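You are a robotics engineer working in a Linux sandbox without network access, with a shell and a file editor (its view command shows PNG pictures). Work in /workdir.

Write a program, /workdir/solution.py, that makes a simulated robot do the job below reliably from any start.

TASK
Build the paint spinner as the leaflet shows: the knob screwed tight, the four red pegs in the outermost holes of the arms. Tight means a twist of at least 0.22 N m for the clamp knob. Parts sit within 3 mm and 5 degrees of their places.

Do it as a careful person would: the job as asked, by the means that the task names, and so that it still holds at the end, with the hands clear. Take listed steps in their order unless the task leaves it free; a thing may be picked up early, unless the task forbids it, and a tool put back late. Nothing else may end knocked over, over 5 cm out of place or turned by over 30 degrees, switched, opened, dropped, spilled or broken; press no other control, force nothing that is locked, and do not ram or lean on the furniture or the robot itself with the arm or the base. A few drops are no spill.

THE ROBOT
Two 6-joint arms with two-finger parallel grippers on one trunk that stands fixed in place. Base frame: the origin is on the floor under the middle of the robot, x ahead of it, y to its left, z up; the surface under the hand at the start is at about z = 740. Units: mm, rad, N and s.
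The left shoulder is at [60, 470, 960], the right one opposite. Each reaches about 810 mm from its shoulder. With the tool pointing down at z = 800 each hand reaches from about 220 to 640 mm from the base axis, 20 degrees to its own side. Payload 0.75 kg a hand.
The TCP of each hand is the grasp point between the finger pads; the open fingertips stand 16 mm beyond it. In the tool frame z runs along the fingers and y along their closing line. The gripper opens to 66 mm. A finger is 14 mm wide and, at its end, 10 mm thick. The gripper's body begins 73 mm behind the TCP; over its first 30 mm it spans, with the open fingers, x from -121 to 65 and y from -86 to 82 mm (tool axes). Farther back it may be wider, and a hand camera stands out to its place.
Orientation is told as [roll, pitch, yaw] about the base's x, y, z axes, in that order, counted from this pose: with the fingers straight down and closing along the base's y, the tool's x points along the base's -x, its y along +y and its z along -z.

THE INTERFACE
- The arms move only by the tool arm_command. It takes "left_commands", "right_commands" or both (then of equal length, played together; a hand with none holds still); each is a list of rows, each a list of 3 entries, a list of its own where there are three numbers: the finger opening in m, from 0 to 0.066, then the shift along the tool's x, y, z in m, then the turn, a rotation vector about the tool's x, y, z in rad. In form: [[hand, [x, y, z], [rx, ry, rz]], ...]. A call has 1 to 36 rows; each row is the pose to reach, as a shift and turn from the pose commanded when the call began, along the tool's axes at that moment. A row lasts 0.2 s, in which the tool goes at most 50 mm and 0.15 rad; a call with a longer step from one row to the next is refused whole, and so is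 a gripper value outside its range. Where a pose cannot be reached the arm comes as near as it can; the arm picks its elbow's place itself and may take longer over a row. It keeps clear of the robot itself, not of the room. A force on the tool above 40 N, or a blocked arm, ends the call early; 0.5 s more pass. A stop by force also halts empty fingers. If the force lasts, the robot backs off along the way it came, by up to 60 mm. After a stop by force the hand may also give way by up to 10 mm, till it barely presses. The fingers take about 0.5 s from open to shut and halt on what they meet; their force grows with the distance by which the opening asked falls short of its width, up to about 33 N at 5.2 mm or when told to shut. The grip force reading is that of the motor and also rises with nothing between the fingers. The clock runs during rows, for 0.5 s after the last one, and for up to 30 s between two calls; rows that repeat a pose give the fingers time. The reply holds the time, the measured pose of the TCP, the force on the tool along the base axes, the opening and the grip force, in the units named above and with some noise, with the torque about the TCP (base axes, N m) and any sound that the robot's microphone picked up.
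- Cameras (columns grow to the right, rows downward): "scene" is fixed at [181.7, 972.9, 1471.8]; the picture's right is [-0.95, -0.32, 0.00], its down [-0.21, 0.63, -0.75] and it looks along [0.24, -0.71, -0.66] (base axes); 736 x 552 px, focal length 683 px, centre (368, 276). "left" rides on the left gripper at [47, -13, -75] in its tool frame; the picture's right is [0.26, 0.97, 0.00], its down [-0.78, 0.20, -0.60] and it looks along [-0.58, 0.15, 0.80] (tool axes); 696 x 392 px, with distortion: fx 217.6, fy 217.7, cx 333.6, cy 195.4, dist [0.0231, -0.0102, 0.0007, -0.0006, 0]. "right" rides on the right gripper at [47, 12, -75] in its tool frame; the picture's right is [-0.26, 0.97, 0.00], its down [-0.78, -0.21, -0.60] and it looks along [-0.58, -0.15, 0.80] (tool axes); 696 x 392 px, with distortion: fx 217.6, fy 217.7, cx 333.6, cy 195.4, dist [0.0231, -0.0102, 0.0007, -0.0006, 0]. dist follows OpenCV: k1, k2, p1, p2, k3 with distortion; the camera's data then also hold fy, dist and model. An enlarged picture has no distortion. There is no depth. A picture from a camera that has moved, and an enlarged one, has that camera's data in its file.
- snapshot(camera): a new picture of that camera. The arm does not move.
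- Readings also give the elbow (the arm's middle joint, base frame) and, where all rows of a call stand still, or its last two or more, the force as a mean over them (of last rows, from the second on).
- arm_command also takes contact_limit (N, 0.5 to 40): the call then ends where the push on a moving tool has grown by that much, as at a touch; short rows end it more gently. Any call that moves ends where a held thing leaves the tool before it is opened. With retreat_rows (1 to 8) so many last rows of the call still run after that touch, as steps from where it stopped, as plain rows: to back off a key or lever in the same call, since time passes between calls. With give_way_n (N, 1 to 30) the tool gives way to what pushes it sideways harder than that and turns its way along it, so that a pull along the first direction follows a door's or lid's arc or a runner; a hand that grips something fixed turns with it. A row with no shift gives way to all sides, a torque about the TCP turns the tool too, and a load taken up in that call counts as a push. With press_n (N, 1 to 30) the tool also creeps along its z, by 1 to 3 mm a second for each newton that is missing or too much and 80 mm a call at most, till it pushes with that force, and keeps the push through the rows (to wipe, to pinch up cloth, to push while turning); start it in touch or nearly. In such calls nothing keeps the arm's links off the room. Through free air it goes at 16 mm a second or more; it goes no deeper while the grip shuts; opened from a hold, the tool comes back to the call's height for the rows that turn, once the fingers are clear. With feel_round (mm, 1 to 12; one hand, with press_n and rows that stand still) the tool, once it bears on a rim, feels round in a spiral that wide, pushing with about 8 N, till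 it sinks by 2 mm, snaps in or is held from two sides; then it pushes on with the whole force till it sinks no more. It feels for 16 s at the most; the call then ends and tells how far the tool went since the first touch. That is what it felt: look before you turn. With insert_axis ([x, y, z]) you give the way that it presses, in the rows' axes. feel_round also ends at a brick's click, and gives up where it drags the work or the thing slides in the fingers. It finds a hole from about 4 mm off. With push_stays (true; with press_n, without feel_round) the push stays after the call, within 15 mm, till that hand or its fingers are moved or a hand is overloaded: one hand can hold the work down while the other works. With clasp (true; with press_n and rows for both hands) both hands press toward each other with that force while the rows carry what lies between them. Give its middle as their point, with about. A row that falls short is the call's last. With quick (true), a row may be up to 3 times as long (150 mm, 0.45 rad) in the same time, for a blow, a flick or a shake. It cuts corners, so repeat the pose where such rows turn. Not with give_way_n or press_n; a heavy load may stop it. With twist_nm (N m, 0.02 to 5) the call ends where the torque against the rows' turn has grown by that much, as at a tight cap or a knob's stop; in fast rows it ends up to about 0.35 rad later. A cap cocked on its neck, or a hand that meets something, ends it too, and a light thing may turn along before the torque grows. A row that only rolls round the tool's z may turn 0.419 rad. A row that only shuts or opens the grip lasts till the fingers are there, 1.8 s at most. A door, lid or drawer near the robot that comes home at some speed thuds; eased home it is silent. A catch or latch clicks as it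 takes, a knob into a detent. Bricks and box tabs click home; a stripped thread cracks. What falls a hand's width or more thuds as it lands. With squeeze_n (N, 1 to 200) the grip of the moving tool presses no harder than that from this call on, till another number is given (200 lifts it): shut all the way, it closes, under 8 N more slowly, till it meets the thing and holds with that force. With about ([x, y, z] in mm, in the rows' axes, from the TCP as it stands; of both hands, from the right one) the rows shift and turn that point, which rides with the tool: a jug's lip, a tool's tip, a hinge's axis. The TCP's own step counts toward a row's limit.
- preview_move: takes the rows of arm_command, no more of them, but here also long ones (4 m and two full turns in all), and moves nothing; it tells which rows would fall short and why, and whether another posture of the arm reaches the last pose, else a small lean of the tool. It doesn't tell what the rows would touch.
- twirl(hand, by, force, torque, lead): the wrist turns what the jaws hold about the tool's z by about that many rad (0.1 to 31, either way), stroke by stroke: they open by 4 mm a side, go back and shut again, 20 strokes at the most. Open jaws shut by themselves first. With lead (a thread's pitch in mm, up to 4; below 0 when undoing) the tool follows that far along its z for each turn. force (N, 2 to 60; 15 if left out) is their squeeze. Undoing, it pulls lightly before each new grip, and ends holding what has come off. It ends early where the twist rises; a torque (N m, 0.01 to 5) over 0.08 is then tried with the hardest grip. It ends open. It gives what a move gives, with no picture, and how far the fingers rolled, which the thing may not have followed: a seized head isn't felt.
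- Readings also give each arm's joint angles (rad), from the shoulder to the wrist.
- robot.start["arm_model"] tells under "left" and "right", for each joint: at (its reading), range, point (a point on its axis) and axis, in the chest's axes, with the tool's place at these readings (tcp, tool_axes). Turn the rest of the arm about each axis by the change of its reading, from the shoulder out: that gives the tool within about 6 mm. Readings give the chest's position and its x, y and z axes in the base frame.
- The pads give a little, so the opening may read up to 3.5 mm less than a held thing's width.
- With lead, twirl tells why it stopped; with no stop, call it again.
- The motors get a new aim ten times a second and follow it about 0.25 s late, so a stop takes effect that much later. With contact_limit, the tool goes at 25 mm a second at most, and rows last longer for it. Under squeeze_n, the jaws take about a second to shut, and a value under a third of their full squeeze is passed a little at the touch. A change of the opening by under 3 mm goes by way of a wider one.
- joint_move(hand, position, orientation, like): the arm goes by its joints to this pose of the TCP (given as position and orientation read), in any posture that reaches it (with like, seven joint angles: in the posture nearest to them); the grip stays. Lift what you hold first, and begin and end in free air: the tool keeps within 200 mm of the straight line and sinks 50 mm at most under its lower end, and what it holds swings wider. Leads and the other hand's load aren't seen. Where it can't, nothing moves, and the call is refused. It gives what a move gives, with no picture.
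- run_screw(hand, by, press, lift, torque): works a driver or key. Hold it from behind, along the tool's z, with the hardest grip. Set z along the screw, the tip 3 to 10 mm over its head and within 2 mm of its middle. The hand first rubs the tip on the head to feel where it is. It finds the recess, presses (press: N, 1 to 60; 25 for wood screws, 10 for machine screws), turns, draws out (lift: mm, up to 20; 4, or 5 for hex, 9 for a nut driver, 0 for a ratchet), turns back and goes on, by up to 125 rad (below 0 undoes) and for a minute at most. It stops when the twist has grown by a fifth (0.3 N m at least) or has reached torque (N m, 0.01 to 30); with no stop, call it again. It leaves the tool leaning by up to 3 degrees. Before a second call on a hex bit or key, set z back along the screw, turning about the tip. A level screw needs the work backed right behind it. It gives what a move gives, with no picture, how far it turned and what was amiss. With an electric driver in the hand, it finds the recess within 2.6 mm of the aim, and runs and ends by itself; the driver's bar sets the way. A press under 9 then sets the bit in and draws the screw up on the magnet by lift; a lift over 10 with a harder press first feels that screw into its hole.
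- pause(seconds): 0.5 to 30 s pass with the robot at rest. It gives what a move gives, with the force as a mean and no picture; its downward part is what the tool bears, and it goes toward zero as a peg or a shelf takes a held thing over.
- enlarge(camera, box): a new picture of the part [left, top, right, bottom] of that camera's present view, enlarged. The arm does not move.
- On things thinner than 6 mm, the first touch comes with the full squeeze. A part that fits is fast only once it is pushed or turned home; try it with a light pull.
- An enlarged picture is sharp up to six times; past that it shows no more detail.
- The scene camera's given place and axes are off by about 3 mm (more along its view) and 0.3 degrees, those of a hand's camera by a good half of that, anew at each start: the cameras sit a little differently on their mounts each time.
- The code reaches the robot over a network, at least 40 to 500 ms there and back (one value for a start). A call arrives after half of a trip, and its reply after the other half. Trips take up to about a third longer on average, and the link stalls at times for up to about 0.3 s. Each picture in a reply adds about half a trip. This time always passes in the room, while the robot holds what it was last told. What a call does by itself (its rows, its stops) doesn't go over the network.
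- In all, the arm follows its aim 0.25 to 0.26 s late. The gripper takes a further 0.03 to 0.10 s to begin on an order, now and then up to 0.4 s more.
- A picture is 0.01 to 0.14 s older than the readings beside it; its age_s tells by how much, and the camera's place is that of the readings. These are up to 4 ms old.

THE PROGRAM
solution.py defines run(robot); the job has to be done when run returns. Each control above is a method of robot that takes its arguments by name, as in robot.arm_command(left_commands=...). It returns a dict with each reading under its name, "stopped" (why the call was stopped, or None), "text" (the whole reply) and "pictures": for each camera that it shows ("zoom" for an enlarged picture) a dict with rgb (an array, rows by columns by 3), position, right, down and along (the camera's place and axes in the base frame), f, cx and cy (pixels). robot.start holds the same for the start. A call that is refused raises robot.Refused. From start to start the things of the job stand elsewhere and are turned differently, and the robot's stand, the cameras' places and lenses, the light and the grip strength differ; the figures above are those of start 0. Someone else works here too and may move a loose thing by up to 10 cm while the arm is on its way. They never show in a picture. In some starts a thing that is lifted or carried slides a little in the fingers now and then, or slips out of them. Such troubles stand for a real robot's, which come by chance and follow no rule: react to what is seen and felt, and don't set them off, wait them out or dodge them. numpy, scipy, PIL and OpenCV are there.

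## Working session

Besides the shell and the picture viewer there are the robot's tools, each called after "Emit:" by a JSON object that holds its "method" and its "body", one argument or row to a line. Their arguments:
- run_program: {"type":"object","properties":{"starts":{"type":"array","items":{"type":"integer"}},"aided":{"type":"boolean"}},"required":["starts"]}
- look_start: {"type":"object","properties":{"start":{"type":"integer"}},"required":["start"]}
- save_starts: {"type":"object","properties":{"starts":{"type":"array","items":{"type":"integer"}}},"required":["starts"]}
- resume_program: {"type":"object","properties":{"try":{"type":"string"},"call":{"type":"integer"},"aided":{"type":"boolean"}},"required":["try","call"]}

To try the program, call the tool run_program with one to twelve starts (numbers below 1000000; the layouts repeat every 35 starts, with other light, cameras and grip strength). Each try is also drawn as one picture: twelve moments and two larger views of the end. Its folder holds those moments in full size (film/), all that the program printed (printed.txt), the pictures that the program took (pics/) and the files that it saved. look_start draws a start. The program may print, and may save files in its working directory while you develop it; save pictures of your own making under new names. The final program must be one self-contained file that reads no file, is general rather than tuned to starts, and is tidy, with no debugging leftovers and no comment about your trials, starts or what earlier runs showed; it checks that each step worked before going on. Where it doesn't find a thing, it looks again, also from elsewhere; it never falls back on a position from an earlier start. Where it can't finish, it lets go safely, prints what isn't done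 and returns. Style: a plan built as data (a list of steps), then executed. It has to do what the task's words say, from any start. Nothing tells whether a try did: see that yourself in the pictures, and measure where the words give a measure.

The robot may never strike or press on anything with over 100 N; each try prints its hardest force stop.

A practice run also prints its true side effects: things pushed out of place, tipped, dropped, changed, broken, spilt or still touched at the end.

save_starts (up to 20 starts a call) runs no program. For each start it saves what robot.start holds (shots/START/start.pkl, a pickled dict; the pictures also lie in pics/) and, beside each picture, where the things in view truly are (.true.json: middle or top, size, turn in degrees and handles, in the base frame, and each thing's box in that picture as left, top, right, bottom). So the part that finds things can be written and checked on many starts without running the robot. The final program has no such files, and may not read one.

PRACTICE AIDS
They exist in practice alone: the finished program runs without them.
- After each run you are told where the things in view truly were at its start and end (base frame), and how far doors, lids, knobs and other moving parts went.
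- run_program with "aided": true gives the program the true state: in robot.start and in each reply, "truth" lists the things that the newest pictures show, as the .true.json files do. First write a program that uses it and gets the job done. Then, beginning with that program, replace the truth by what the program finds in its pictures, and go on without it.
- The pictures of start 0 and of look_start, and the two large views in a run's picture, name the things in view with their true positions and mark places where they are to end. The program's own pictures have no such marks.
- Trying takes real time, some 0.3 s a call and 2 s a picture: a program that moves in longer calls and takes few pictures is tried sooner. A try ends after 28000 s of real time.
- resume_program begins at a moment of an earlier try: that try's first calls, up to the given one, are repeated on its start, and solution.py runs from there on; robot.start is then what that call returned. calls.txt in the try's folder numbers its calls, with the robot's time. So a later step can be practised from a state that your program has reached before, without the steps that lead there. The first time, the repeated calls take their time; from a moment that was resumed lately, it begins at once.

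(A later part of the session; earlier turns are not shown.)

```bash
cd /workdir; cat src/j_planner.py src/k_bench.py
```

```text
# ---------------------------------------------------------------- choosing grips and places

# How far the fingers may lean from a part's axis: for fine work, for a far part, to stand up
# a fallen one, and to carry it as it lies.
LEANS = (-0.3, -0.15, 0.0, 0.15, 0.3, 0.45, 0.58, 0.68, 0.76)
FAR_LEANS = LEANS + (0.86, 0.96)
RIGHTING = (-0.76, 0.86, 0.96)
CROSSWISE = tuple(way * (np.pi / 2 + lean) for way in (-1, 1) for lean in (-0.26, -0.13, 0.0, 0.13, 0.26))
MOVE_COST = 1.5
ACROSS = 1.5
HANDOVER = np.array([400.0, -35.0])


@dataclasses.dataclass(frozen=True)
class Grip:
    """Which arm holds a part, where along it, and how far the fingers lean about their closing line.
    A fallen peg may also be held higher or lower than usual, or by its two ends."""
    arm: Arm
    name: str
    along: float
    lean: float
    rise: float = 0.0
    endwise: bool = False

    def on_part(self, roll=0.0):
        """The tool's pose in the part's axes."""
        hold = HOLDS[self.name]
        height = max(hold.height, 2 + 3.5 * np.cos(self.lean) + 5.4 * abs(np.sin(self.lean)) + 18 * abs(roll)) + self.rise
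        turn = pose(rot((roll + self.endwise * np.pi / 2, 0, 0)))
        return upright(self.along, hold.across, height) @ turn @ tool_pose((0, 0, 0), 0, self.lean) @ pose(p=-PAD)

    @property
    def rolls(self):
        """How far askew the fingers may come at the part; it turns to fit as they shut."""
        if symmetry(self.name):
            return 0.0, -0.12, 0.12, -0.24, 0.24
        return (0.0, -0.35, 0.35) if self.name == "peg" and self.crosswise and not self.endwise else (0.0,)

    @property
    def width(self):
        return SHAPES[self.name].skin[:, 2].max() if self.endwise else HOLDS[self.name].width

    @property
    def opening(self):
        return min(self.width + HOLDS[self.name].play, WIDE_OPEN)

    @property
    def crosswise(self):
        return self.lean in CROSSWISE

    @property
    def slant(self):
        """How far the fingers are from plumb when the part is set down."""
        return abs(abs(self.lean) - self.crosswise * np.pi / 2)

    @property
    def cost(self):
        awkward = 6 * self.crosswise + self.endwise + abs(self.rise) / 10
        return (self.slant / 0.65) ** 2 + max(0.0, abs(self.along) - 30) / 35 + awkward


@dataclasses.dataclass
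class Reach:
    """A way to have a hand on a part that stands at T, with the loose things that are in its way."""
    cost: float = np.inf
    grip: Grip = None
    T: np.ndarray = None
    tool: np.ndarray = None
    blockers: tuple = ()


def any_grip(name, arms, leans=FAR_LEANS):
    """The grips on a part, and what each costs."""
    leans = sorted({*leans, *(-lean for lean in leans if symmetry(name))})
    grips = [Grip(arm, name, along, lean) for arm in arms for along in HOLDS[name].along for lean in leans]
    return {grip: grip.cost for grip in grips}


def first_grips(thing, arms):
    """The grips with which a thing can be picked up as it stands or lies, and what each costs."""
    if not thing.lying:
        return any_grip(thing.name, arms)
    grips = list(any_grip(thing.name, arms, RIGHTING + CROSSWISE))
    if thing.name == "peg":
        grips += [dataclasses.replace(grip, rise=rise) for grip in grips if grip.crosswise for rise in (-6, 5)]
        grips += [Grip(arm, "peg", 0.0, way * np.pi / 2, -2.5, True) for arm in arms for way in (-1, 1)]
    return {grip: grip.cost for grip in grips}


def symmetry(name):
    """The turn after which a part can be gripped in the same way; 0 if any will do."""
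    return np.pi if len(HOLDS[name].along) > 1 else 0.0


def hand_points(arm, tool, opening):
    return apply(tool, hand_skin(arm.sign, round(opening)))


def crowding(points, things):
    """The cost of being at these points among the things, and the loose ones that would have to go."""
    if points[:, 2].min() < TABLE_Z + 0.5:
        return np.inf, ()
    cost, blockers = 0.0, ()
    for thing in things:
        room = thing.gap(points)
        if thing.name == "board":
            cost += np.inf if room < -1 else 0.0
        elif room < 2.5:
            cost, blockers = cost + (2 * MOVE_COST if thing.loose else np.inf), blockers + (thing,)
        else:
            cost += max(0.0, 1 - room / 14) ** 2
    return cost, blockers


def ways(T, offers, picking=False, shifts=(0,), taste=None):
    """The ways to have a hand on a part at T, and at T so shifted, with nothing else about; the cheapest first.
    offers gives the grips and what each costs otherwise, taste what a grip costs in a pose of the tool."""
    found = []
    for grip, cost in offers.items():
        yaws = np.arange(0, 2 * np.pi - 0.01, symmetry(grip.name) or np.pi / (24 if grip.crosswise else 12))
        for roll in grip.rolls if picking else (0.0,):
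            on_part = grip.on_part(roll)
            for tool in (T @ pose(rot_z(yaw)) @ on_part for yaw in yaws):
                if tool[2, 2] < (-0.85 if grip.crosswise else -0.3):
                    extra = taste(grip, tool) if taste else grip.crosswise * 5 * (1 + tool[2, 2])
                    strain = max(grip.arm.strain(shifted(tool, shift)) for shift in shifts)
                    found.append(Reach(cost + 10 * abs(roll) + extra + strain, grip, T, tool))
    return sorted((reach for reach in found if reach.cost < np.inf), key=lambda reach: reach.cost)


def swept(reach, shifts=(0,)):
    """Points that the hand passes through on its way to a part and back, and a small part with it."""
    points, shape = hand_points(reach.grip.arm, reach.tool, reach.grip.opening), SHAPES[reach.grip.name]
    lifted = np.vstack([points[::3], apply(reach.T, shape.skin)]) if shape.radius < 20 else points[::3]
    return np.vstack([points + shift for shift in shifts] + [lifted + height * UP for height in (25, 50)])


def cheapest(T, offers, things, picking=False, way=None, taste=None):
    """The cheapest way to have a hand on a part at T among the things, and to draw it along a way if there is one."""
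    best, shifts = Reach(), [0] if way is None else np.outer(steps(0, 1, 0.25), way)
    for reach in ways(T, offers, picking, shifts, taste):
        if reach.cost >= best.cost:
            break
        cost, reach.blockers = crowding(swept(reach, shifts), things)
        reach.cost += cost
        best = min(best, reach, key=lambda reach: reach.cost)
    return best


def best_turn(thing, arms, things, rotor):
    """By how much the rotor should be turned for a hand to get at a part that lies under it; None if no turn helps."""
    axis, best, tried = pose(p=rotor[0].at), (np.inf, None), 0
    for reach in ways(thing.T, first_grips(thing, arms), True):
        if reach.cost >= best[0] or tried > 40:
            break
        points = swept(reach)
        points = points[points[:, 2] < 890]
        cost = reach.cost + crowding(points, things)[0]
        if cost < best[0]:
            tried += 1
            for turn in steps(-np.pi, np.pi, np.pi / 24):
                there = apply(axis @ pose(rot_z(-turn)) @ inv(axis), points)
                total = cost + crowding(there, rotor)[0] + 0.4 * abs(turn) + 0.6 * (abs(turn) > 0.01)
                best = min(best, (total, turn), key=lambda option: option[0])
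    return best[1]


def peg_sight(hole, outward, grip, tool):
    """What it costs to set a peg with the camera where this pose has it.  The place of the hole is least sure along
    the line of sight; that should be nearly plumb, and run the way in which the rotor yields."""
    sight = hole - apply(tool, grip.arm.mount[:3, 3])
    return (max(0.0, abs(angle(sight, -UP) - 0.4) - 0.1) / 0.15) ** 2 + ACROSS * (unit(sight[:2]) @ outward[:2]) ** 2


def seatings(name, goals, arms, things, taste=None):
    """For each grip that can hold a part steadily at one of its goals, the best way to do so."""
    found = {}
    for grip in any_grip(name, arms, LEANS):
        best = min((cheapest(goal, {grip: 1.7 * grip.cost}, things, taste=taste) for goal in goals), key=lambda way: way.cost)
        if best.cost < np.inf:
            found[grip] = best
    limit = max(4, min([way.cost for way in found.values()], default=0) + 0.5)
    return {grip: way for grip, way in found.items() if way.cost < limit}


def free_spots(thing, board, clouds, lying):
    """Poses in which a part can stand or lie on the board, clear of the clouds of points, and the room round each."""
    period = symmetry(thing.name)
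    yaws = np.arange(6) * np.pi / 3 if lying else np.arange(0, period, np.pi / 12) if period else [0]
    grid = itertools.product(steps(-165, 165, 22), steps(-435, 435, 22), yaws)
    spots = np.array([board.T @ upright(x, y, 0, yaw) for x, y, yaw in grid])
    half = 60 if lying else thing.shape.skin[:, 1].max()
    spine = np.outer(steps(-95, 95, 20) if period else [0.0], (1, 0, 0))
    points = np.einsum("nab,kb->nka", spots[:, :3, :3], spine) + spots[:, None, :3, 3]
    room = np.min([plan_gap(points, cloud).min(1) for cloud in clouds], axis=0) - half
    middle = points[:, abs(spine[:, 0]) < 55]
    good = (room > 12) & (plan_gap(middle, board.skin).max(1) < -min(half + 12, 45))
    return spots[good] @ (on_its_side(thing.name) if lying else np.eye(4)), room[good]


def stretch(grip, places):
    """Roughly what it costs to reach as far as these places with a grip."""
    beyond = np.linalg.norm(places - SHOULDER[grip.arm.side][:2], axis=1) - 200 * np.sin(grip.slant) - 560
    return (np.maximum(0, beyond) / 25) ** 2


def stopover(thing, onward, arms, things, coming=(), keep_out=(), shun=None, held=None):
    """The cheapest way to pick a part up and stand it where one of the onward grips can take it,
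    also when the coming things are there.  A fallen part may first have to be laid elsewhere."""
    board = next(other for other in things if other.name == "board")
    clouds = [other.skin for other in [*things, *coming] if other is not board] + [*keep_out]
    picks = [Reach(0.0, held)] if held else [cheapest(thing.T, first_grips(thing, [arm]), things, True) for arm in arms]
    best = (np.inf, Reach(), Reach())
    for pick in filter(lambda pick: pick.grip, picks):
        spots, room = free_spots(thing, board, clouds, pick.grip.crosswise)
        offers = any_grip(thing.name, arms, RIGHTING) if pick.grip.crosswise else onward
        xy = spots[:, :2, 3]
        guess = np.maximum(0, 1 - room / 50) + np.linalg.norm(xy - thing.at[:2], axis=1) / 600
        if shun is not None:
            guess += 1.5 * np.maximum(0, 1 - np.linalg.norm(xy - shun, axis=1) / 200)
        later = np.min([cost + stretch(grip, xy) for grip, cost in offers.items()], axis=0)
        bound, tried = pick.cost + guess + later + stretch(pick.grip, xy), 0
        for k in np.argsort(bound):
            if bound[k] > best[0] - 0.15 or tried > (12 if best[0] < np.inf else 60):
                break
            put = cheapest(spots[k], {pick.grip: 0.0}, things)
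            if put.grip and not put.blockers:
                tried += 1
                cost = pick.cost + guess[k] + put.cost + cheapest(spots[k], offers, [*things, *coming]).cost
                best = min(best, (cost, pick, put), key=lambda option: option[0])
    return best


def choose_site(foot, builder, things):
    """Where the foot should stand for the work, and the loose things in the way of getting it there."""
    board = next(other for other in things if other.name == "board")
    grid = [(x, y, 0) for x in steps(-110, 110, 15) for y in steps(-380, 380, 15)]
    sites = np.vstack([foot.at, apply(board.T, grid)])
    slide = np.linalg.norm(sites - foot.at, axis=1)
    near, far = (np.linalg.norm(sites[:, :2] - SHOULDER[arm.side][:2], axis=1) for arm in (builder, builder.partner))
    cost = (0.8 * (slide > 0) + slide / 400 + (np.maximum(0, near - 480) / 35) ** 2 + (np.maximum(0, far - 770) / 28) ** 2
            + (np.maximum(0, 240 - np.linalg.norm(sites[:, :2] - HANDOVER * (1, builder.sign), axis=1)) / 45) ** 2)
    track = foot.at + np.linspace(0, 1, 12)[:, None, None] * (sites - foot.at)
    in_way = {}
    for thing in things:
        if thing is not board:
            in_way[thing] = (plan_gap(track, thing.skin).min(0) < 76) & (slide > 0)
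            if thing.name != "bowl":
                in_way[thing] |= plan_gap(sites, thing.skin) < (150 if thing.loose else 140)
            cost += np.where(in_way[thing], 0.6 * MOVE_COST if thing.loose else np.inf, 0)
    best = cost.argmin()
    return upright(*sites[best][:2], foot.at[2]), [thing for thing in in_way if in_way[thing][best]]


# ---------------------------------------------------------------- looking and moving about

CONTENTS = ("board", "holder", "foot", "bowl", "blue arm", "orange arm", "hub", "knob", "bearing") + 4 * ("peg",)
ROTOR = ("hub", "blue arm", "orange arm", "knob", "peg")
LEAFLET_ON_BOARD = pose(rot_y(-0.941), (200, -3, -6))
# Tool poses (x, y, z, yaw, lean) from which the bench is first pictured.
SURVEY = {
    "left": [(300, 560, 1000, 0, 0.15), (420, 520, 1000, 0, 0.5), (400, 250, 980, -0.2, 0.5), (280, 250, 1000, 0.5, 0.1),
             (300, 60, 960, -0.9, 0.1), (430, 90, 960, -0.5, 0.45), (400, 200, 940, -1.7, 0), (520, 260, 940, -2.6, -0.3)],
    "right": [(290, -350, 1000, 0, 0.15), (430, -330, 1000, -0.2, 0.5), (480, -250, 950, -1.0, 0.1),
              (290, -170, 1000, -0.3, 0.15), (430, -90, 960, 0.4, 0.5), (300, -60, 960, 0.9, 0.1), (420, -220, 940, 1.7, 0),
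              (580, -230, 930, 2.7, -0.4)],
}
SEEN = 0.45
ASKEW = (3, 3, 3, 0.1, 0.1, 0.1)
AT_A_GLANCE = (2, 2, 1, 0.02, 0.02, 0.02)


class Bench:
    """The two arms, what is known of the things before them, and the part in hand."""

    def __init__(self, robot):
        self.robot = robot
        self.arms = left, right = Arm(robot, "left"), Arm(robot, "right")
        left.partner, right.partner = right, left
        self.things = []
        self.held = self.grip = self.in_hand = None

    def named(self, name):
        return next(thing for thing in self.things if thing.name == name)

    def but(self, *these):
        return [thing for thing in self.things if thing not in these]

    def travel(self, arm, goal, alone=True, sag=0.0):
        """Takes a hand up, over the things and down to goal; the other one first gets out of its way."""
        if alone:
            self.park(arm.partner)
        load, speed = hand_skin(arm.sign, round(arm.width))[::3], 35.0
        laden = self.held and self.grip.arm is arm
        if laden:
            load, speed = np.vstack([load, apply(self.in_hand, self.held.shape.skin)]), 15.0
        start, leaflet = arm.T, [thing for thing in self.things if thing.name == "leaflet"]
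        swept = np.vstack([apply(T, load[::5]) for T in [start] + arm.line(start, goal, 45)])
        top = BODY_EDGE[1] + 15 if swept[:, 0].min() < BODY_EDGE[0] + 40 else BOARD_Z + 45
        top = max([top] + [thing.skin[:, 2].max() for thing in self.but(self.held, *leaflet)
                           if plan_gap(swept, thing.skin).min() < 40])
        drop = max(T[2, 3] - apply(T, load)[:, 2].min() for T in [start] + arm.line(start, goal, 45))
        up, over = (shifted(T, max(0.0, top + 18 + sag + drop - T[2, 3]) * UP) for T in (start, goal))
        for back in (0, 50, 100, 150):
            stops = [start, up] + [shifted(T, (-back, 0, 0)) for T in (up, over) if back] + [over, goal]
            legs = [arm.line(a, b, speed) for a, b in zip(stops, stops[1:])]
            if all(thing.gap(apply(T, load)) > 6 for thing in leaflet for leg in legs[1:-1] for T in leg[:-1]):
                break
        arm.follow(sum(legs, []))
        if not laden:
            arm.resync()

    def park(self, arm):
        rest = tool_pose((260, arm.sign * 520, 1030))
        if norm(arm.T[:3, 3] - rest[:3, 3]) > 40:
            self.travel(arm, rest, alone=False)

    def snapshot(self, arm):
        return View(self.robot.snapshot(camera=arm.side)["pictures"][arm.side], arm)

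    def closeup(self, arm, centres, radius):
        """An enlarged picture of the surroundings of some points."""
        lens = self.robot.start["pictures"][arm.side]
        size = np.array(lens["rgb"].shape[1::-1])
        local = apply(inv(arm.T @ arm.mount), centres).reshape(-1, 3)
        pixels, span = local[:, :2] / local[:, 2:] * lens["f"] + (lens["cx"], lens["cy"]), radius / local[:, 2:] * lens["f"]
        low, high = np.clip((pixels - span).min(0), 0, size), np.clip((pixels + span).max(0), 0, size)
        half = size / 2 * np.clip(((high - low) / size).max(), 1 / 6, 1)
        middle = np.clip((low + high) / 2, half, size - half)
        box = [int(x) for x in np.r_[middle - half, middle + half]]
        return View(self.robot.enlarge(camera=arm.side, box=box)["pictures"]["zoom"], arm)

    def screens(self, thing):
        """The things that may hide some of this one."""
        return [(other.shape, other.T) for other in self.but(self.held) if other.name not in ("board", "leaflet", thing.name)
                and norm(other.at - thing.at) < other.shape.size + thing.shape.size + 120]

    def stances(self, thing):
        """How a thing may stand at its place, on the board, on the table or across the edge: poses and spreads."""
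        T = upright(*thing.at[:2], BOARD_Z, heading(thing.T[:3, 0]))
        flat, found = (6, 6, 1.5, 0.008, 0.008, 0.15), []
        if thing.name == "board":
            return [(T, flat)]
        board = self.named("board")
        local = apply(inv(board.T), T[:3, 3])
        beyond = abs(local[:2]) - board.shape.skin[:, :2].max(0)
        out, past = board.T[:3, beyond.argmax()] * np.sign(local[beyond.argmax()]), beyond.max()
        extent = (thing.shape.skin[thing.shape.skin[:, 2] < 2] @ T[:3, :3].T @ out).max()
        if past < 4:
            found.append((T, flat))
        if -4 < past < extent + 2 and extent > 10:
            edge = pose(p=T[:3, 3] - past * out)
            tilt = np.arcsin((BOARD_Z - TABLE_Z) / (max(past, 0) + extent))
            found.append((edge @ pose(rot(tilt * np.cross(UP, out))) @ inv(edge) @ T, (6, 6, 2.5, 0.06, 0.06, 0.15)))
        if -extent < past < 4 and 10 < extent < 30:
            found += [(corner, ASKEW) for corner in tipped(T, 0.22) if corner[:3, 2] @ out > 0.1]
        if past > min(extent - 4, 15):
            found.append((shifted(T, (TABLE_Z - BOARD_Z) * UP), flat))
        return found

    def fit_resting(self, thing, views, reach):
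        """Fits a thing that rests near where it is thought to be; gives its pose and the support for it."""
        if not thing.on_bench:
            level = inv(thing.T) @ pose(p=thing.skin.mean(0))
            return fit(views, thing.shape, thing.T, ASKEW, self.screens(thing), reach, 0.15 * thing.lying, level)
        period = KINDS[thing.name].period
        turn = 0.0 if not period else period / 2 if period < 2 else min(0.07, reach / thing.shape.radius)
        return max((fit(views, thing.shape, T, spread, self.screens(thing), reach, turn) for T, spread in self.stances(thing)),
                   key=lambda found: found[1])

    def search(self, thing, views, guesses):
        """Of the guesses, the one that fits best and is no other thing: its merit and its pose."""
        best = (0.0, guesses[0][1])
        for score, T in sorted(guesses, key=lambda guess: -guess[0]):
            trial = Thing(thing.name, T)
            near = [view for view in views if view.shows(apply(T, [(0, 0, KINDS[thing.name].level)]), 5)[0]]
            near = sorted(views if thing.shape.size > 200 else near, key=lambda view: -norm(view.eye - trial.at))
            if near and score > best[0]:
                trial.T, support = self.fit_resting(trial, near if thing.shape.size > 200 else near[-4:], 6)
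                body = np.vstack([trial.skin, trial.skin.mean(0)])
                if all(other.gap(body) > -3 for other in self.but(thing) if other.name not in ("board", "leaflet")):
                    best = max(best, (score * support, trial.T), key=lambda found: found[0])
        return best

    def lookout(self, point, before, arms):
        """Pictures a point from close by and above, from another side than the views before."""
        options = []
        for arm, yaw, lean in itertools.product(arms, np.arange(12) * np.pi / 6, (-0.55, -0.3, 0.0, 0.3, 0.5)):
            T = tool_pose((0, 0, 0), yaw, lean)
            T = shifted(T, point - apply(T, (-20, 0, 180)))
            T[2, 3] = max(T[2, 3], 915)
            eye = apply(T, arm.mount[:3, 3])
            same = sum(np.exp(-norm(eye - view.eye) / 70) for view in before)
            options.append((0.3 * arm.strain(T) + (angle(eye - point, UP) / 0.6) ** 2 + 3 * same, arm, T))
        for cost, arm, T in sorted(options, key=lambda option: option[0]):
            if cost < np.inf and crowding(hand_points(arm, T, WIDE_OPEN), self.things)[0] < 0.1:
                self.travel(arm, T)
                arm.fingers(WIDE_OPEN)
                return [self.snapshot(arm)]
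        return []

    def in_bowl(self, point):
        """Whether a point lies over the floor of the bowl, once that is on the foot."""
        return any(bowl.name == "bowl" and not bowl.loose and norm(point[:2] - bowl.at[:2]) < 125 for bowl in self.things)

    def guesses(self, thing, views, point):
        """How a part may have come to rest round a point: on the bench or in the bowl, upright or not."""
        reach, found = 130 + thing.shape.radius, []
        area = (*(point[:2] - reach), *(point[:2] + reach))
        floors = [(BOARD_Z, False), (BOARD_Z, True), (TABLE_Z, True)]
        floors += [(bowl.at[2] + 3, lying) for bowl in self.but(thing) if bowl.name == "bowl" and not bowl.loose
                   for lying in (False, True)]
        for floor, lying in floors:
            if not lying or thing.name in ROLLERS:
                found += [(score, T) for score, T in candidates(views, thing.name, area, 5, floor, lying)
                          if self.in_bowl(T[:3, 3]) == (floor > BOARD_Z)]
        return found + [(0.8, T) for T in slanting_bars(views, thing.name, area)] if symmetry(thing.name) else found

    def spot(self, thing, views, point):
        """The pose in which the views show a part, at its last place or round a point; None if they do not."""
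        merit, T = 0.0, thing.T
        if not thing.on_bench and len(views) > 1 and norm(point[:2] - thing.at[:2]) < 30:
            T, merit = max((self.fit_resting(Thing(thing.name, T), views, 8) for T in tipped(thing.T)), key=lambda f: f[1])
        if merit < 0.6:
            merit, T = self.search(thing, views, self.guesses(thing, views, point))
        return T if merit > SEEN else None

    def find(self, thing):
        """Looks for a thing at its last place and round it, from several sides, and then all over the bench,
        till two pictures agree on where it is."""
        grid = [np.array([x, y, BOARD_Z]) for x in (320, 470, 620) for y in steps(-400, 680, 180)]
        last, views = np.r_[thing.at[:2], min(thing.at[2], 830)], []
        thing.lost = True
        for point in 4 * [last] + sorted(grid, key=lambda point: norm(point - last)):
            for _ in range(3):
                views = views[-3:] + self.lookout(point, views, self.arms)
                T = self.spot(thing, views, point)
                if T is None:
                    break
                point, screens = T[:3, 3], self.screens(Thing(thing.name, T))
                if sum(fit([view], thing.shape, T, AT_A_GLANCE, screens, 3)[1] > SEEN for view in views) > 1:
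                    thing.T, thing.lost = T, False
                    return
        raise Trouble(f"the {thing.name} is nowhere to be seen")

    def find_lost(self):
        for thing in self.things:
            if thing.lost:
                self.find(thing)

    def survey(self):
        """Pictures the bench, calibrates the hands and finds everything."""
        views = []
        for arm in self.arms:
            self.park(arm)
        for shift in (0, 35, -35):
            for arm in self.arms:
                for x, y, z, yaw, lean in SURVEY[arm.side]:
                    arm.move(tool_pose((x - abs(shift), y + shift, z), yaw + shift / 150, lean), 35)
                    views.append(self.snapshot(arm))
                self.park(arm)
            if calibrate(self.arms, views):
                break
        else:
            raise Trouble("the hands' pictures do not agree")
        self.things, missing = [], []
        guesses = {name: candidates(views, name, BENCH, CONTENTS.count(name) + 3) for name in set(CONTENTS)}
        for name in CONTENTS:
            thing = Thing(name, np.eye(4), loose=name in HOLDS)
            merit, thing.T = self.search(thing, views, guesses[name])
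            (self.things if merit > SEEN or name == "board" else missing).append(thing)
        leaflet = Thing("leaflet", self.named("board").T @ LEAFLET_ON_BOARD)
        T, support = fit(views, leaflet.shape, leaflet.T, (2, 12, 8, 0.02, 0.01, 0.02), reach=16)
        self.things.append(Thing("leaflet", T) if support > SEEN else leaflet)
        for thing in missing:
            self.find(thing)
            self.things.append(thing)
```

```bash
cd /workdir; cat src/l_hands.py
```

```text
# ---------------------------------------------------------------- taking and setting parts

STEADY = (4, 4, 1.5, 0.01, 0.01, 0.05)
IN_FINGERS = (2, 1, 1.5, 0.006, 0.04, 0.006)
BY_THE_RIM = (2, 0.3, 2, 0.02, 0.03, 0.02)
ON_ITS_SEAT = (0.5, 0.5, 4, 0.02, 0.02, 0.1)
IN_ITS_HOLE = (1, 1, 0.7, 0.02, 0.02, 0.1)
TIPPING = (0.5, 0.5, 0.5, 0.003, 0.1, 0.1)
LIGHT_GRIP = 1
BEARING_UNDER_ARMS = pose(p=(0, 0, -28))
# Ways in which a part may have moved in the fingers: a swivel and a slide toward the tips.
SLIPS = [(0, 0), (0, 4), (0, -4), (0.2, 0), (-0.2, 0), (0, 8), (0, -8), (0.45, 0), (-0.45, 0)]


def first_of(measured, assumed):
    return assumed if measured is None else measured


def sits(T, target):
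    """Whether a part at T is in its place, as far as pictures tell."""
    off = inv(target) @ T
    return norm(off[:2, 3]) < 2.5 and abs(off[2, 3]) < 2.8 and angle(off[:3, 2], UP) < 0.08


def fresh_spot(misses, sight):
    """Where to try next, from the measured place of a seat; that is least sure along the line of sight."""
    grid, sight = np.array(list(itertools.product(steps(-4, 4, 0.25), repeat=2))), unit(sight[:2])

    def nearness(spots, to):
        return np.exp(-0.5 * ((spots - to) ** 2).sum(-1) / 0.8 ** 2)

    along, across = grid @ sight, grid @ (sight[::-1] * (1, -1))
    chance = np.exp(-0.5 * ((along / 1.6) ** 2 + (across / 0.9) ** 2))
    for miss in misses:
        chance *= 1 - 0.9 * nearness(grid, miss)
    return grid[(nearness(grid[:, None], grid) @ chance).argmax()]


class Hands(Bench):
    """Takes one part at a time, keeps track of it in the fingers and sets it down."""

    def review(self, arm, near):
        """Checks that the loose things round a point are still there; tells which have moved."""
        view, moved = self.snapshot(arm), []
        if self.held:
            view.screens = [(self.held.shape, view.tool @ self.in_hand)]
        for thing in self.but(self.held):
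            if thing.loose and norm(thing.at - near) < 150 + thing.shape.radius:
                shown, whole = (len(outline(v, thing.shape, thing.T, others)[0])
                                for v, others in ((view, self.screens(thing)), (view.unmasked(), ())))
                if shown > 0.5 * whole and fit([view], thing.shape, thing.T, STEADY, self.screens(thing), 5)[1] < 0.4:
                    reach = 120 + thing.shape.radius
                    area = (*(thing.at[:2] - reach), *(thing.at[:2] + reach))
                    merit, T = self.search(thing, [view], candidates([view], thing.name, area, 4))
                    if merit > SEEN and norm(T[:3, 3] - thing.at) > 6:
                        thing.T, moved = T, moved + [thing]
        return moved

    def take(self, thing, reach):
        """Looks at a part from close by and grips it."""
        arm, grip, tool = reach.grip.arm, reach.grip, reach.tool
        on_part = inv(reach.T) @ tool
        self.travel(arm, shifted(tool, (120 if self.in_bowl(thing.at) else 75) * UP))
        arm.fingers(grip.opening, squeeze_n=200)
        if self.review(arm, thing.at):
            raise Trouble("something has been moved")
        views = []
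        for height in (45, 20):
            arm.settle(shifted(tool, height * UP), 3.0, 2, 15)
            views.append(self.picture(arm, thing, apply(tool, PAD)))
            T, support = self.fit_resting(thing, views, 8)
            if support < SEEN:
                thing.lost = True
                raise Trouble(f"the {thing.name} is not where it was")
            thing.T = T
            tool = turned_like(T, on_part, tool, symmetry(thing.name))
        tool[2, 3] += max(0.0, min(self.floor(thing) - thing.at[2], 3))
        for tolerance in (3, 4, 6):
            arm.settle(shifted(tool, 6 * UP), 1.0, 4)
            arm.move(tool, 3, free=False)
            if arm.T[2, 3] - tool[2, 3] < -0.5 or norm(arm.T[:2, 3] - tool[:2, 3]) > 1.5:
                arm.move(tool, 3, free=False)
            arm.relax()
            if norm(arm.T[:3, 3] - tool[:3, 3]) < tolerance:
                break
        else:
            raise Trouble(f"the fingers do not get round the {thing.name}")
        width = arm.fingers(0)
        self.held, self.grip, thing.loose = thing, grip, True
        self.in_hand = inv(turned_like(thing.T, grip.on_part(), tool, symmetry(thing.name))) @ thing.T
        if not self.gripping():
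            self.let_go()
            thing.lost = True
            raise Trouble(f"the fingers closed to {width:.0f} mm on the {thing.name}")

    def floor(self, thing):
        """The height of the board or the table, whichever is nearer to a thing's bottom."""
        return min(BOARD_Z, TABLE_Z, key=lambda z: abs(z - thing.at[2]))

    def gripping(self):
        return max(self.grip.width - 4.5, 1.2) < self.grip.arm.width < self.grip.width + 3

    def lift(self, height=20):
        arm = self.grip.arm
        arm.move(shifted(arm.T, height * UP), 5, free=False)
        self.check_grip()

    def bring(self, goal):
        self.travel(self.grip.arm, goal)
        self.check_grip()

    def check_grip(self):
        if not self.gripping():
            raise Trouble(f"the {self.held.name} has slipped")

    def picture(self, arm, thing, point):
        """A closeup of a small thing, or of a big one round a point."""
        if thing.shape.radius < 30:
            return self.closeup(arm, thing.skin.mean(0), thing.shape.size / 2 + 22)
        return self.closeup(arm, point, 130 if thing.name == "bowl" else 70)

    def measure_held(self, view):
        """Finds how the held part sits in the fingers; it may have slid or swivelled between the pads."""
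        thing, best = self.held, (None, 0.0)
        shape, spread, reach, turn = (SHAPES["collar"], BY_THE_RIM, 2, 0.15) if thing.name == "bowl" else (
            thing.shape, IN_FINGERS, 4, 0.0)
        for swivel, slide in SLIPS:
            in_hand = pose(rot_y(swivel), PAD + (0, 0, slide)) @ pose(p=-PAD) @ self.in_hand
            thing.T = view.tool @ in_hand
            T, support = fit([view], shape, thing.T, spread, self.screens(thing), reach, turn, inv(in_hand) @ pose(p=PAD))
            best = (T, support) if support > best[1] + 0.05 else best
            if best[1] > 0.68:
                break
        if best[1] < SEEN or not self.gripping():
            raise Trouble(f"the {thing.name} is not seen in the fingers")
        thing.T, self.in_hand = best[0], inv(view.tool) @ best[0]
        view.screens = [(thing.shape, thing.T)]

    def lower(self, tool, free, push):
        """Lowers the hand in short steps to a pose and a little beyond, or till it bears on something.
        Above the height free nothing is in the way."""
        arm = self.grip.arm
        for height in steps(-push, arm.T[2, 3] - tool[2, 3], 3.0)[-2::-1]:
            arm.move(shifted(tool, height * UP), 3, free=height > free)
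            if arm.T[2, 3] - tool[2, 3] - height > 2.5 and height < free:
                break

    def let_go(self):
        arm, thing = self.grip.arm, self.held
        thing.T, self.held = arm.T @ self.in_hand, None
        arm.relax()
        arm.fingers(self.grip.opening)
        arm.move(shifted(arm.T, 45 * UP), 8, free=False)

    def stand(self, reach):
        """Stands the held part on the board."""
        arm, thing = self.grip.arm, self.held
        self.bring(shifted(reach.tool, 50 * UP))
        if self.review(arm, reach.T[:3, 3]):
            raise Trouble("something has been moved")
        arm.move(shifted(reach.tool, 15 * UP), 10)
        self.measure_held(self.held_picture())
        tool = turned_like(reach.T, inv(self.in_hand), reach.tool, symmetry(thing.name))
        arm.settle(shifted(tool, 6 * UP), 1.5, 2)
        self.lower(tool, 3, 3)
        self.let_go()
        self.check_resting(thing, self.picture(arm, thing, apply(tool, PAD)))

    def check_resting(self, thing, view):
        """Measures where a thing that was let go has come to rest."""
        T, support = self.fit_resting(thing, [view], 10)
        if support > SEEN:
            thing.T = T
        else:
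            self.find(thing)

    def locate(self, seat, views, reach=5.0, turn=0.06, doubt=4.0):
        """Measures a seat by the part that carries it; gives its pose, or None if it is not seen.
        The spinner as a whole is taken to have shifted and turned as that part has."""
        parent, pivot = self.named(seat.on), pose(p=seat.at)
        spins = parent.name in ROTOR
        tilt = 0.012 if spins and seat.part != "peg" else 0.003
        spread = (doubt, doubt, 1.2 if spins else 0.7, tilt, tilt, 0.1)
        shape, screens = SHAPES[seat.sight or seat.on], self.screens(parent)
        T, support = fit(views, shape, parent.T, spread, screens, reach, turn * spins)
        if support < 0.85 and len(views) > 1:
            alone = fit(views[-1:], shape, parent.T, spread, screens, 6, turn * spins)
            T, support = alone if alone[1] > support + 0.1 else (T, support)
        if support < SEEN:
            return None
        axis, moved = pose(p=parent.at), np.r_[T[:2, 3] - parent.at[:2], 0]
        spin = axis @ pose(rot_z(rotvec(inv(parent.T) @ T)[2])) @ inv(axis)
        for thing in self.things:
            if thing.name in HOLDS and not thing.loose:
                thing.T = shifted(spin @ thing.T if thing.name in ROTOR else thing.T, moved)
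        return T @ pivot

    def line_up(self, seat, tool, turn):
        """Brings the held part over its seat and measures both; gives the seat's pose and the tool's for it."""
        arm, thing = self.grip.arm, self.held
        over, views, target = (seat.depth + 13) * UP, [], self.place_of(seat)
        if thing.name == "bowl":
            self.bring(shifted(tool, over + 20 * UP))
        else:
            aside = [(cost, shifted(tool, over) @ pose(p=(-15, y * arm.sign, -30))) for cost, y in ((3, 0), (0, 38), (1, -38))]
            self.bring(min(aside, key=lambda option: option[0] + arm.strain(option[1]))[1])
            views = [self.closeup(arm, target[:3, 3], 20 if seat.sight else 45)]
            views[0].screens = [(thing.shape, arm.T @ self.in_hand)]
            target = self.locate(seat, views, 7, 0.8 if seat.on == "hub" else 0.15)
            if target is None:
                target = self.locate(seat, views, 7, 0.8)
            if target is None:
                raise Trouble(f"the {seat.on} is not seen")
        self.measure_held(self.held_picture())
        tool = turned_like(target @ turn, inv(self.in_hand), tool, symmetry(thing.name))
        arm.move(shifted(tool, over + 20 * UP), 12)
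        for _ in range(3):
            arm.settle(shifted(tool, over), 1.5, 2, 6)
            view = self.held_picture()
            self.measure_held(view)
            target = first_of(self.locate(seat, views + [view], 2 if views else 6), target)
            before, tool = tool, turned_like(target @ turn, inv(self.in_hand), tool, symmetry(thing.name))
            if norm(tool[:3, 3] - before[:3, 3]) < 5:
                break
        return target, tool

    def work_in(self, seat, target, tool, misses):
        """Lowers the held part on its seat, and tells whether it sits.  Where it bears short of it, it is lifted a
        little and tried close by: at a fresh spot if it has missed, round about if it has entered and catches."""
        arm, caught = self.grip.arm, None
        for peck in range(9):
            if caught is None:
                aim = shifted(tool, np.r_[fresh_spot(misses, target[:3, 3] - apply(tool, arm.mount[:3, 3])), 0])
                arm.settle(shifted(aim, (seat.depth + 3) * UP), 0.6, 4, 4)
            else:
                aim = shifted(tool, caught * (1, 1, 0) + 1.8 * rot_z(2.4 * peck)[:, 0])
                arm.move(shifted(aim, (caught[2] + 2.5) * UP), 3, free=False)
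            self.lower(aim, seat.depth + 1, 3)
            off = arm.T[:3, 3] - tool[:3, 3]
            if off[2] < 2.8:
                misses.append(off[:2])
                break
            if off[2] > seat.depth - 3.5:
                misses.append(off[:2])
                caught = None
            elif caught is None or off[2] < caught[2] - 2:
                caught = off
        view = self.held_picture()
        self.measure_held(view)
        return sits(self.held.T, self.recheck(seat, view, target))

    def ease_in(self, seat, target, tool, misses):
        """Lowers the held peg into its hole by sight, and tells whether it is in.  It must not bear on the
        arm: the rotor tips at a touch, and in falling back it throws out the other pegs."""
        arm, peg, bar = self.grip.arm, self.held, self.named(seat.on)
        at_rest, outward = target @ inv(pose(p=seat.at)), unit((target[:3, :3] @ seat.at)[:2])
        spot = fresh_spot(misses, target[:3, 3] - apply(tool, arm.mount[:3, 3])) + 0.3 * outward
        arm.settle(shifted(tool, np.r_[spot, seat.depth + 3]), 0.8, 3, 4)
        arm.fingers(0, squeeze_n=LIGHT_GRIP)
        for slack in np.linspace(1.1, 2.2, 20):
            view = self.held_picture()
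            self.measure_held(view)
            T, support = fit([view], bar.shape, at_rest, TIPPING, self.screens(bar), 2, 0.0, BEARING_UNDER_ARMS)
            if peg.at[2] - apply(at_rest, seat.at)[2] > seat.depth + 1.5:
                at_rest = T
            off, dip = peg.at - apply(T, seat.at), (apply(at_rest, seat.at) - apply(T, seat.at))[2]
            if support < SEEN or dip > slack and off[2] > seat.depth - 2.5:
                misses.append(off[:2] - 0.3 * outward)
                break
            if off[2] > seat.depth:
                miss = spot - off[:2]
                step = np.r_[miss, -2.5 * (norm(miss) < slack and abs(miss @ outward) < slack - 0.5)]
            elif abs(dip) > slack:
                step = np.clip(dip, -2, 2) * np.r_[-0.7 * outward, 1]
            elif off[2] > 2.8:
                step = -min(2.8, off[2] - 1.5) * UP
            else:
                return True
            arm.move(shifted(arm.T, step), 1.5)
        arm.fingers(0, squeeze_n=4)
        arm.move(shifted(arm.T, (seat.depth + 6 + dip - off[2]) * UP), 1.5, free=False)
        arm.fingers(0, squeeze_n=200)
        return False

    def seat(self, seat, reach):
        """Lines the held part up over its seat by sight, lowers it on and lets go."""
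        arm, thing, tool, misses = self.grip.arm, self.held, reach.tool, []
        turn = pose((inv(self.named(seat.on).T) @ reach.T)[:3, :3])
        for _ in range(4):
            target, tool = self.line_up(seat, tool, turn)
            if (self.ease_in if thing.name == "peg" else self.work_in)(seat, target, tool, misses):
                break
            self.lift(max(0.0, tool[2, 3] + seat.depth + 10 - arm.T[2, 3]))
        else:
            raise Trouble(f"the {thing.name} does not go on")
        self.let_go()
        self.check_seated(arm, thing, seat, target)

    def recheck(self, seat, view, target):
        """A seat's pose now; those on the rotor give way at a touch."""
        return first_of(self.locate(seat, [view], 2, doubt=1.0), target) if seat.on in ROTOR else target

    def held_picture(self):
        arm, thing = self.grip.arm, self.held
        return self.closeup(arm, apply(arm.T @ self.in_hand, 10 * UP), 50 if thing.shape.radius > 30 else 36)

    def seen_on(self, seat, thing, view, target):
        """Whether a view shows a part on its seat; if so, it counts as a part of the spinner from now on."""
        spread = {"bowl": STEADY, "peg": IN_ITS_HOLE}.get(thing.name, ON_ITS_SEAT)
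        guess = turned_like(target, np.eye(4), thing.T, 0.0)
        T, support = fit([view], thing.shape, guess, spread, self.screens(thing), 2, 0.8 if thing.name == "hub" else 0.0)
        if support < SEEN or not sits(T, target) or thing.name == "peg" and (support < 0.52 or view.redness(T) < 0.5):
            return False
        thing.T, thing.loose, thing.lost = turned_like(self.place_of(seat), np.eye(4), T, 0.0), False, False
        return True

    def place_of(self, seat):
        return self.named(seat.on).T @ pose(p=seat.at)

    def check_seated(self, arm, thing, seat, target):
        """Looks whether a part that was let go sits in its place."""
        view = self.closeup(arm, target[:3, 3] + 10 * UP, 130 if thing.name == "bowl" else 50)
        if not self.seen_on(seat, thing, view, self.recheck(seat, view, target)):
            thing.lost = thing.loose
            raise Trouble(f"the {thing.name} is not in its place")
```

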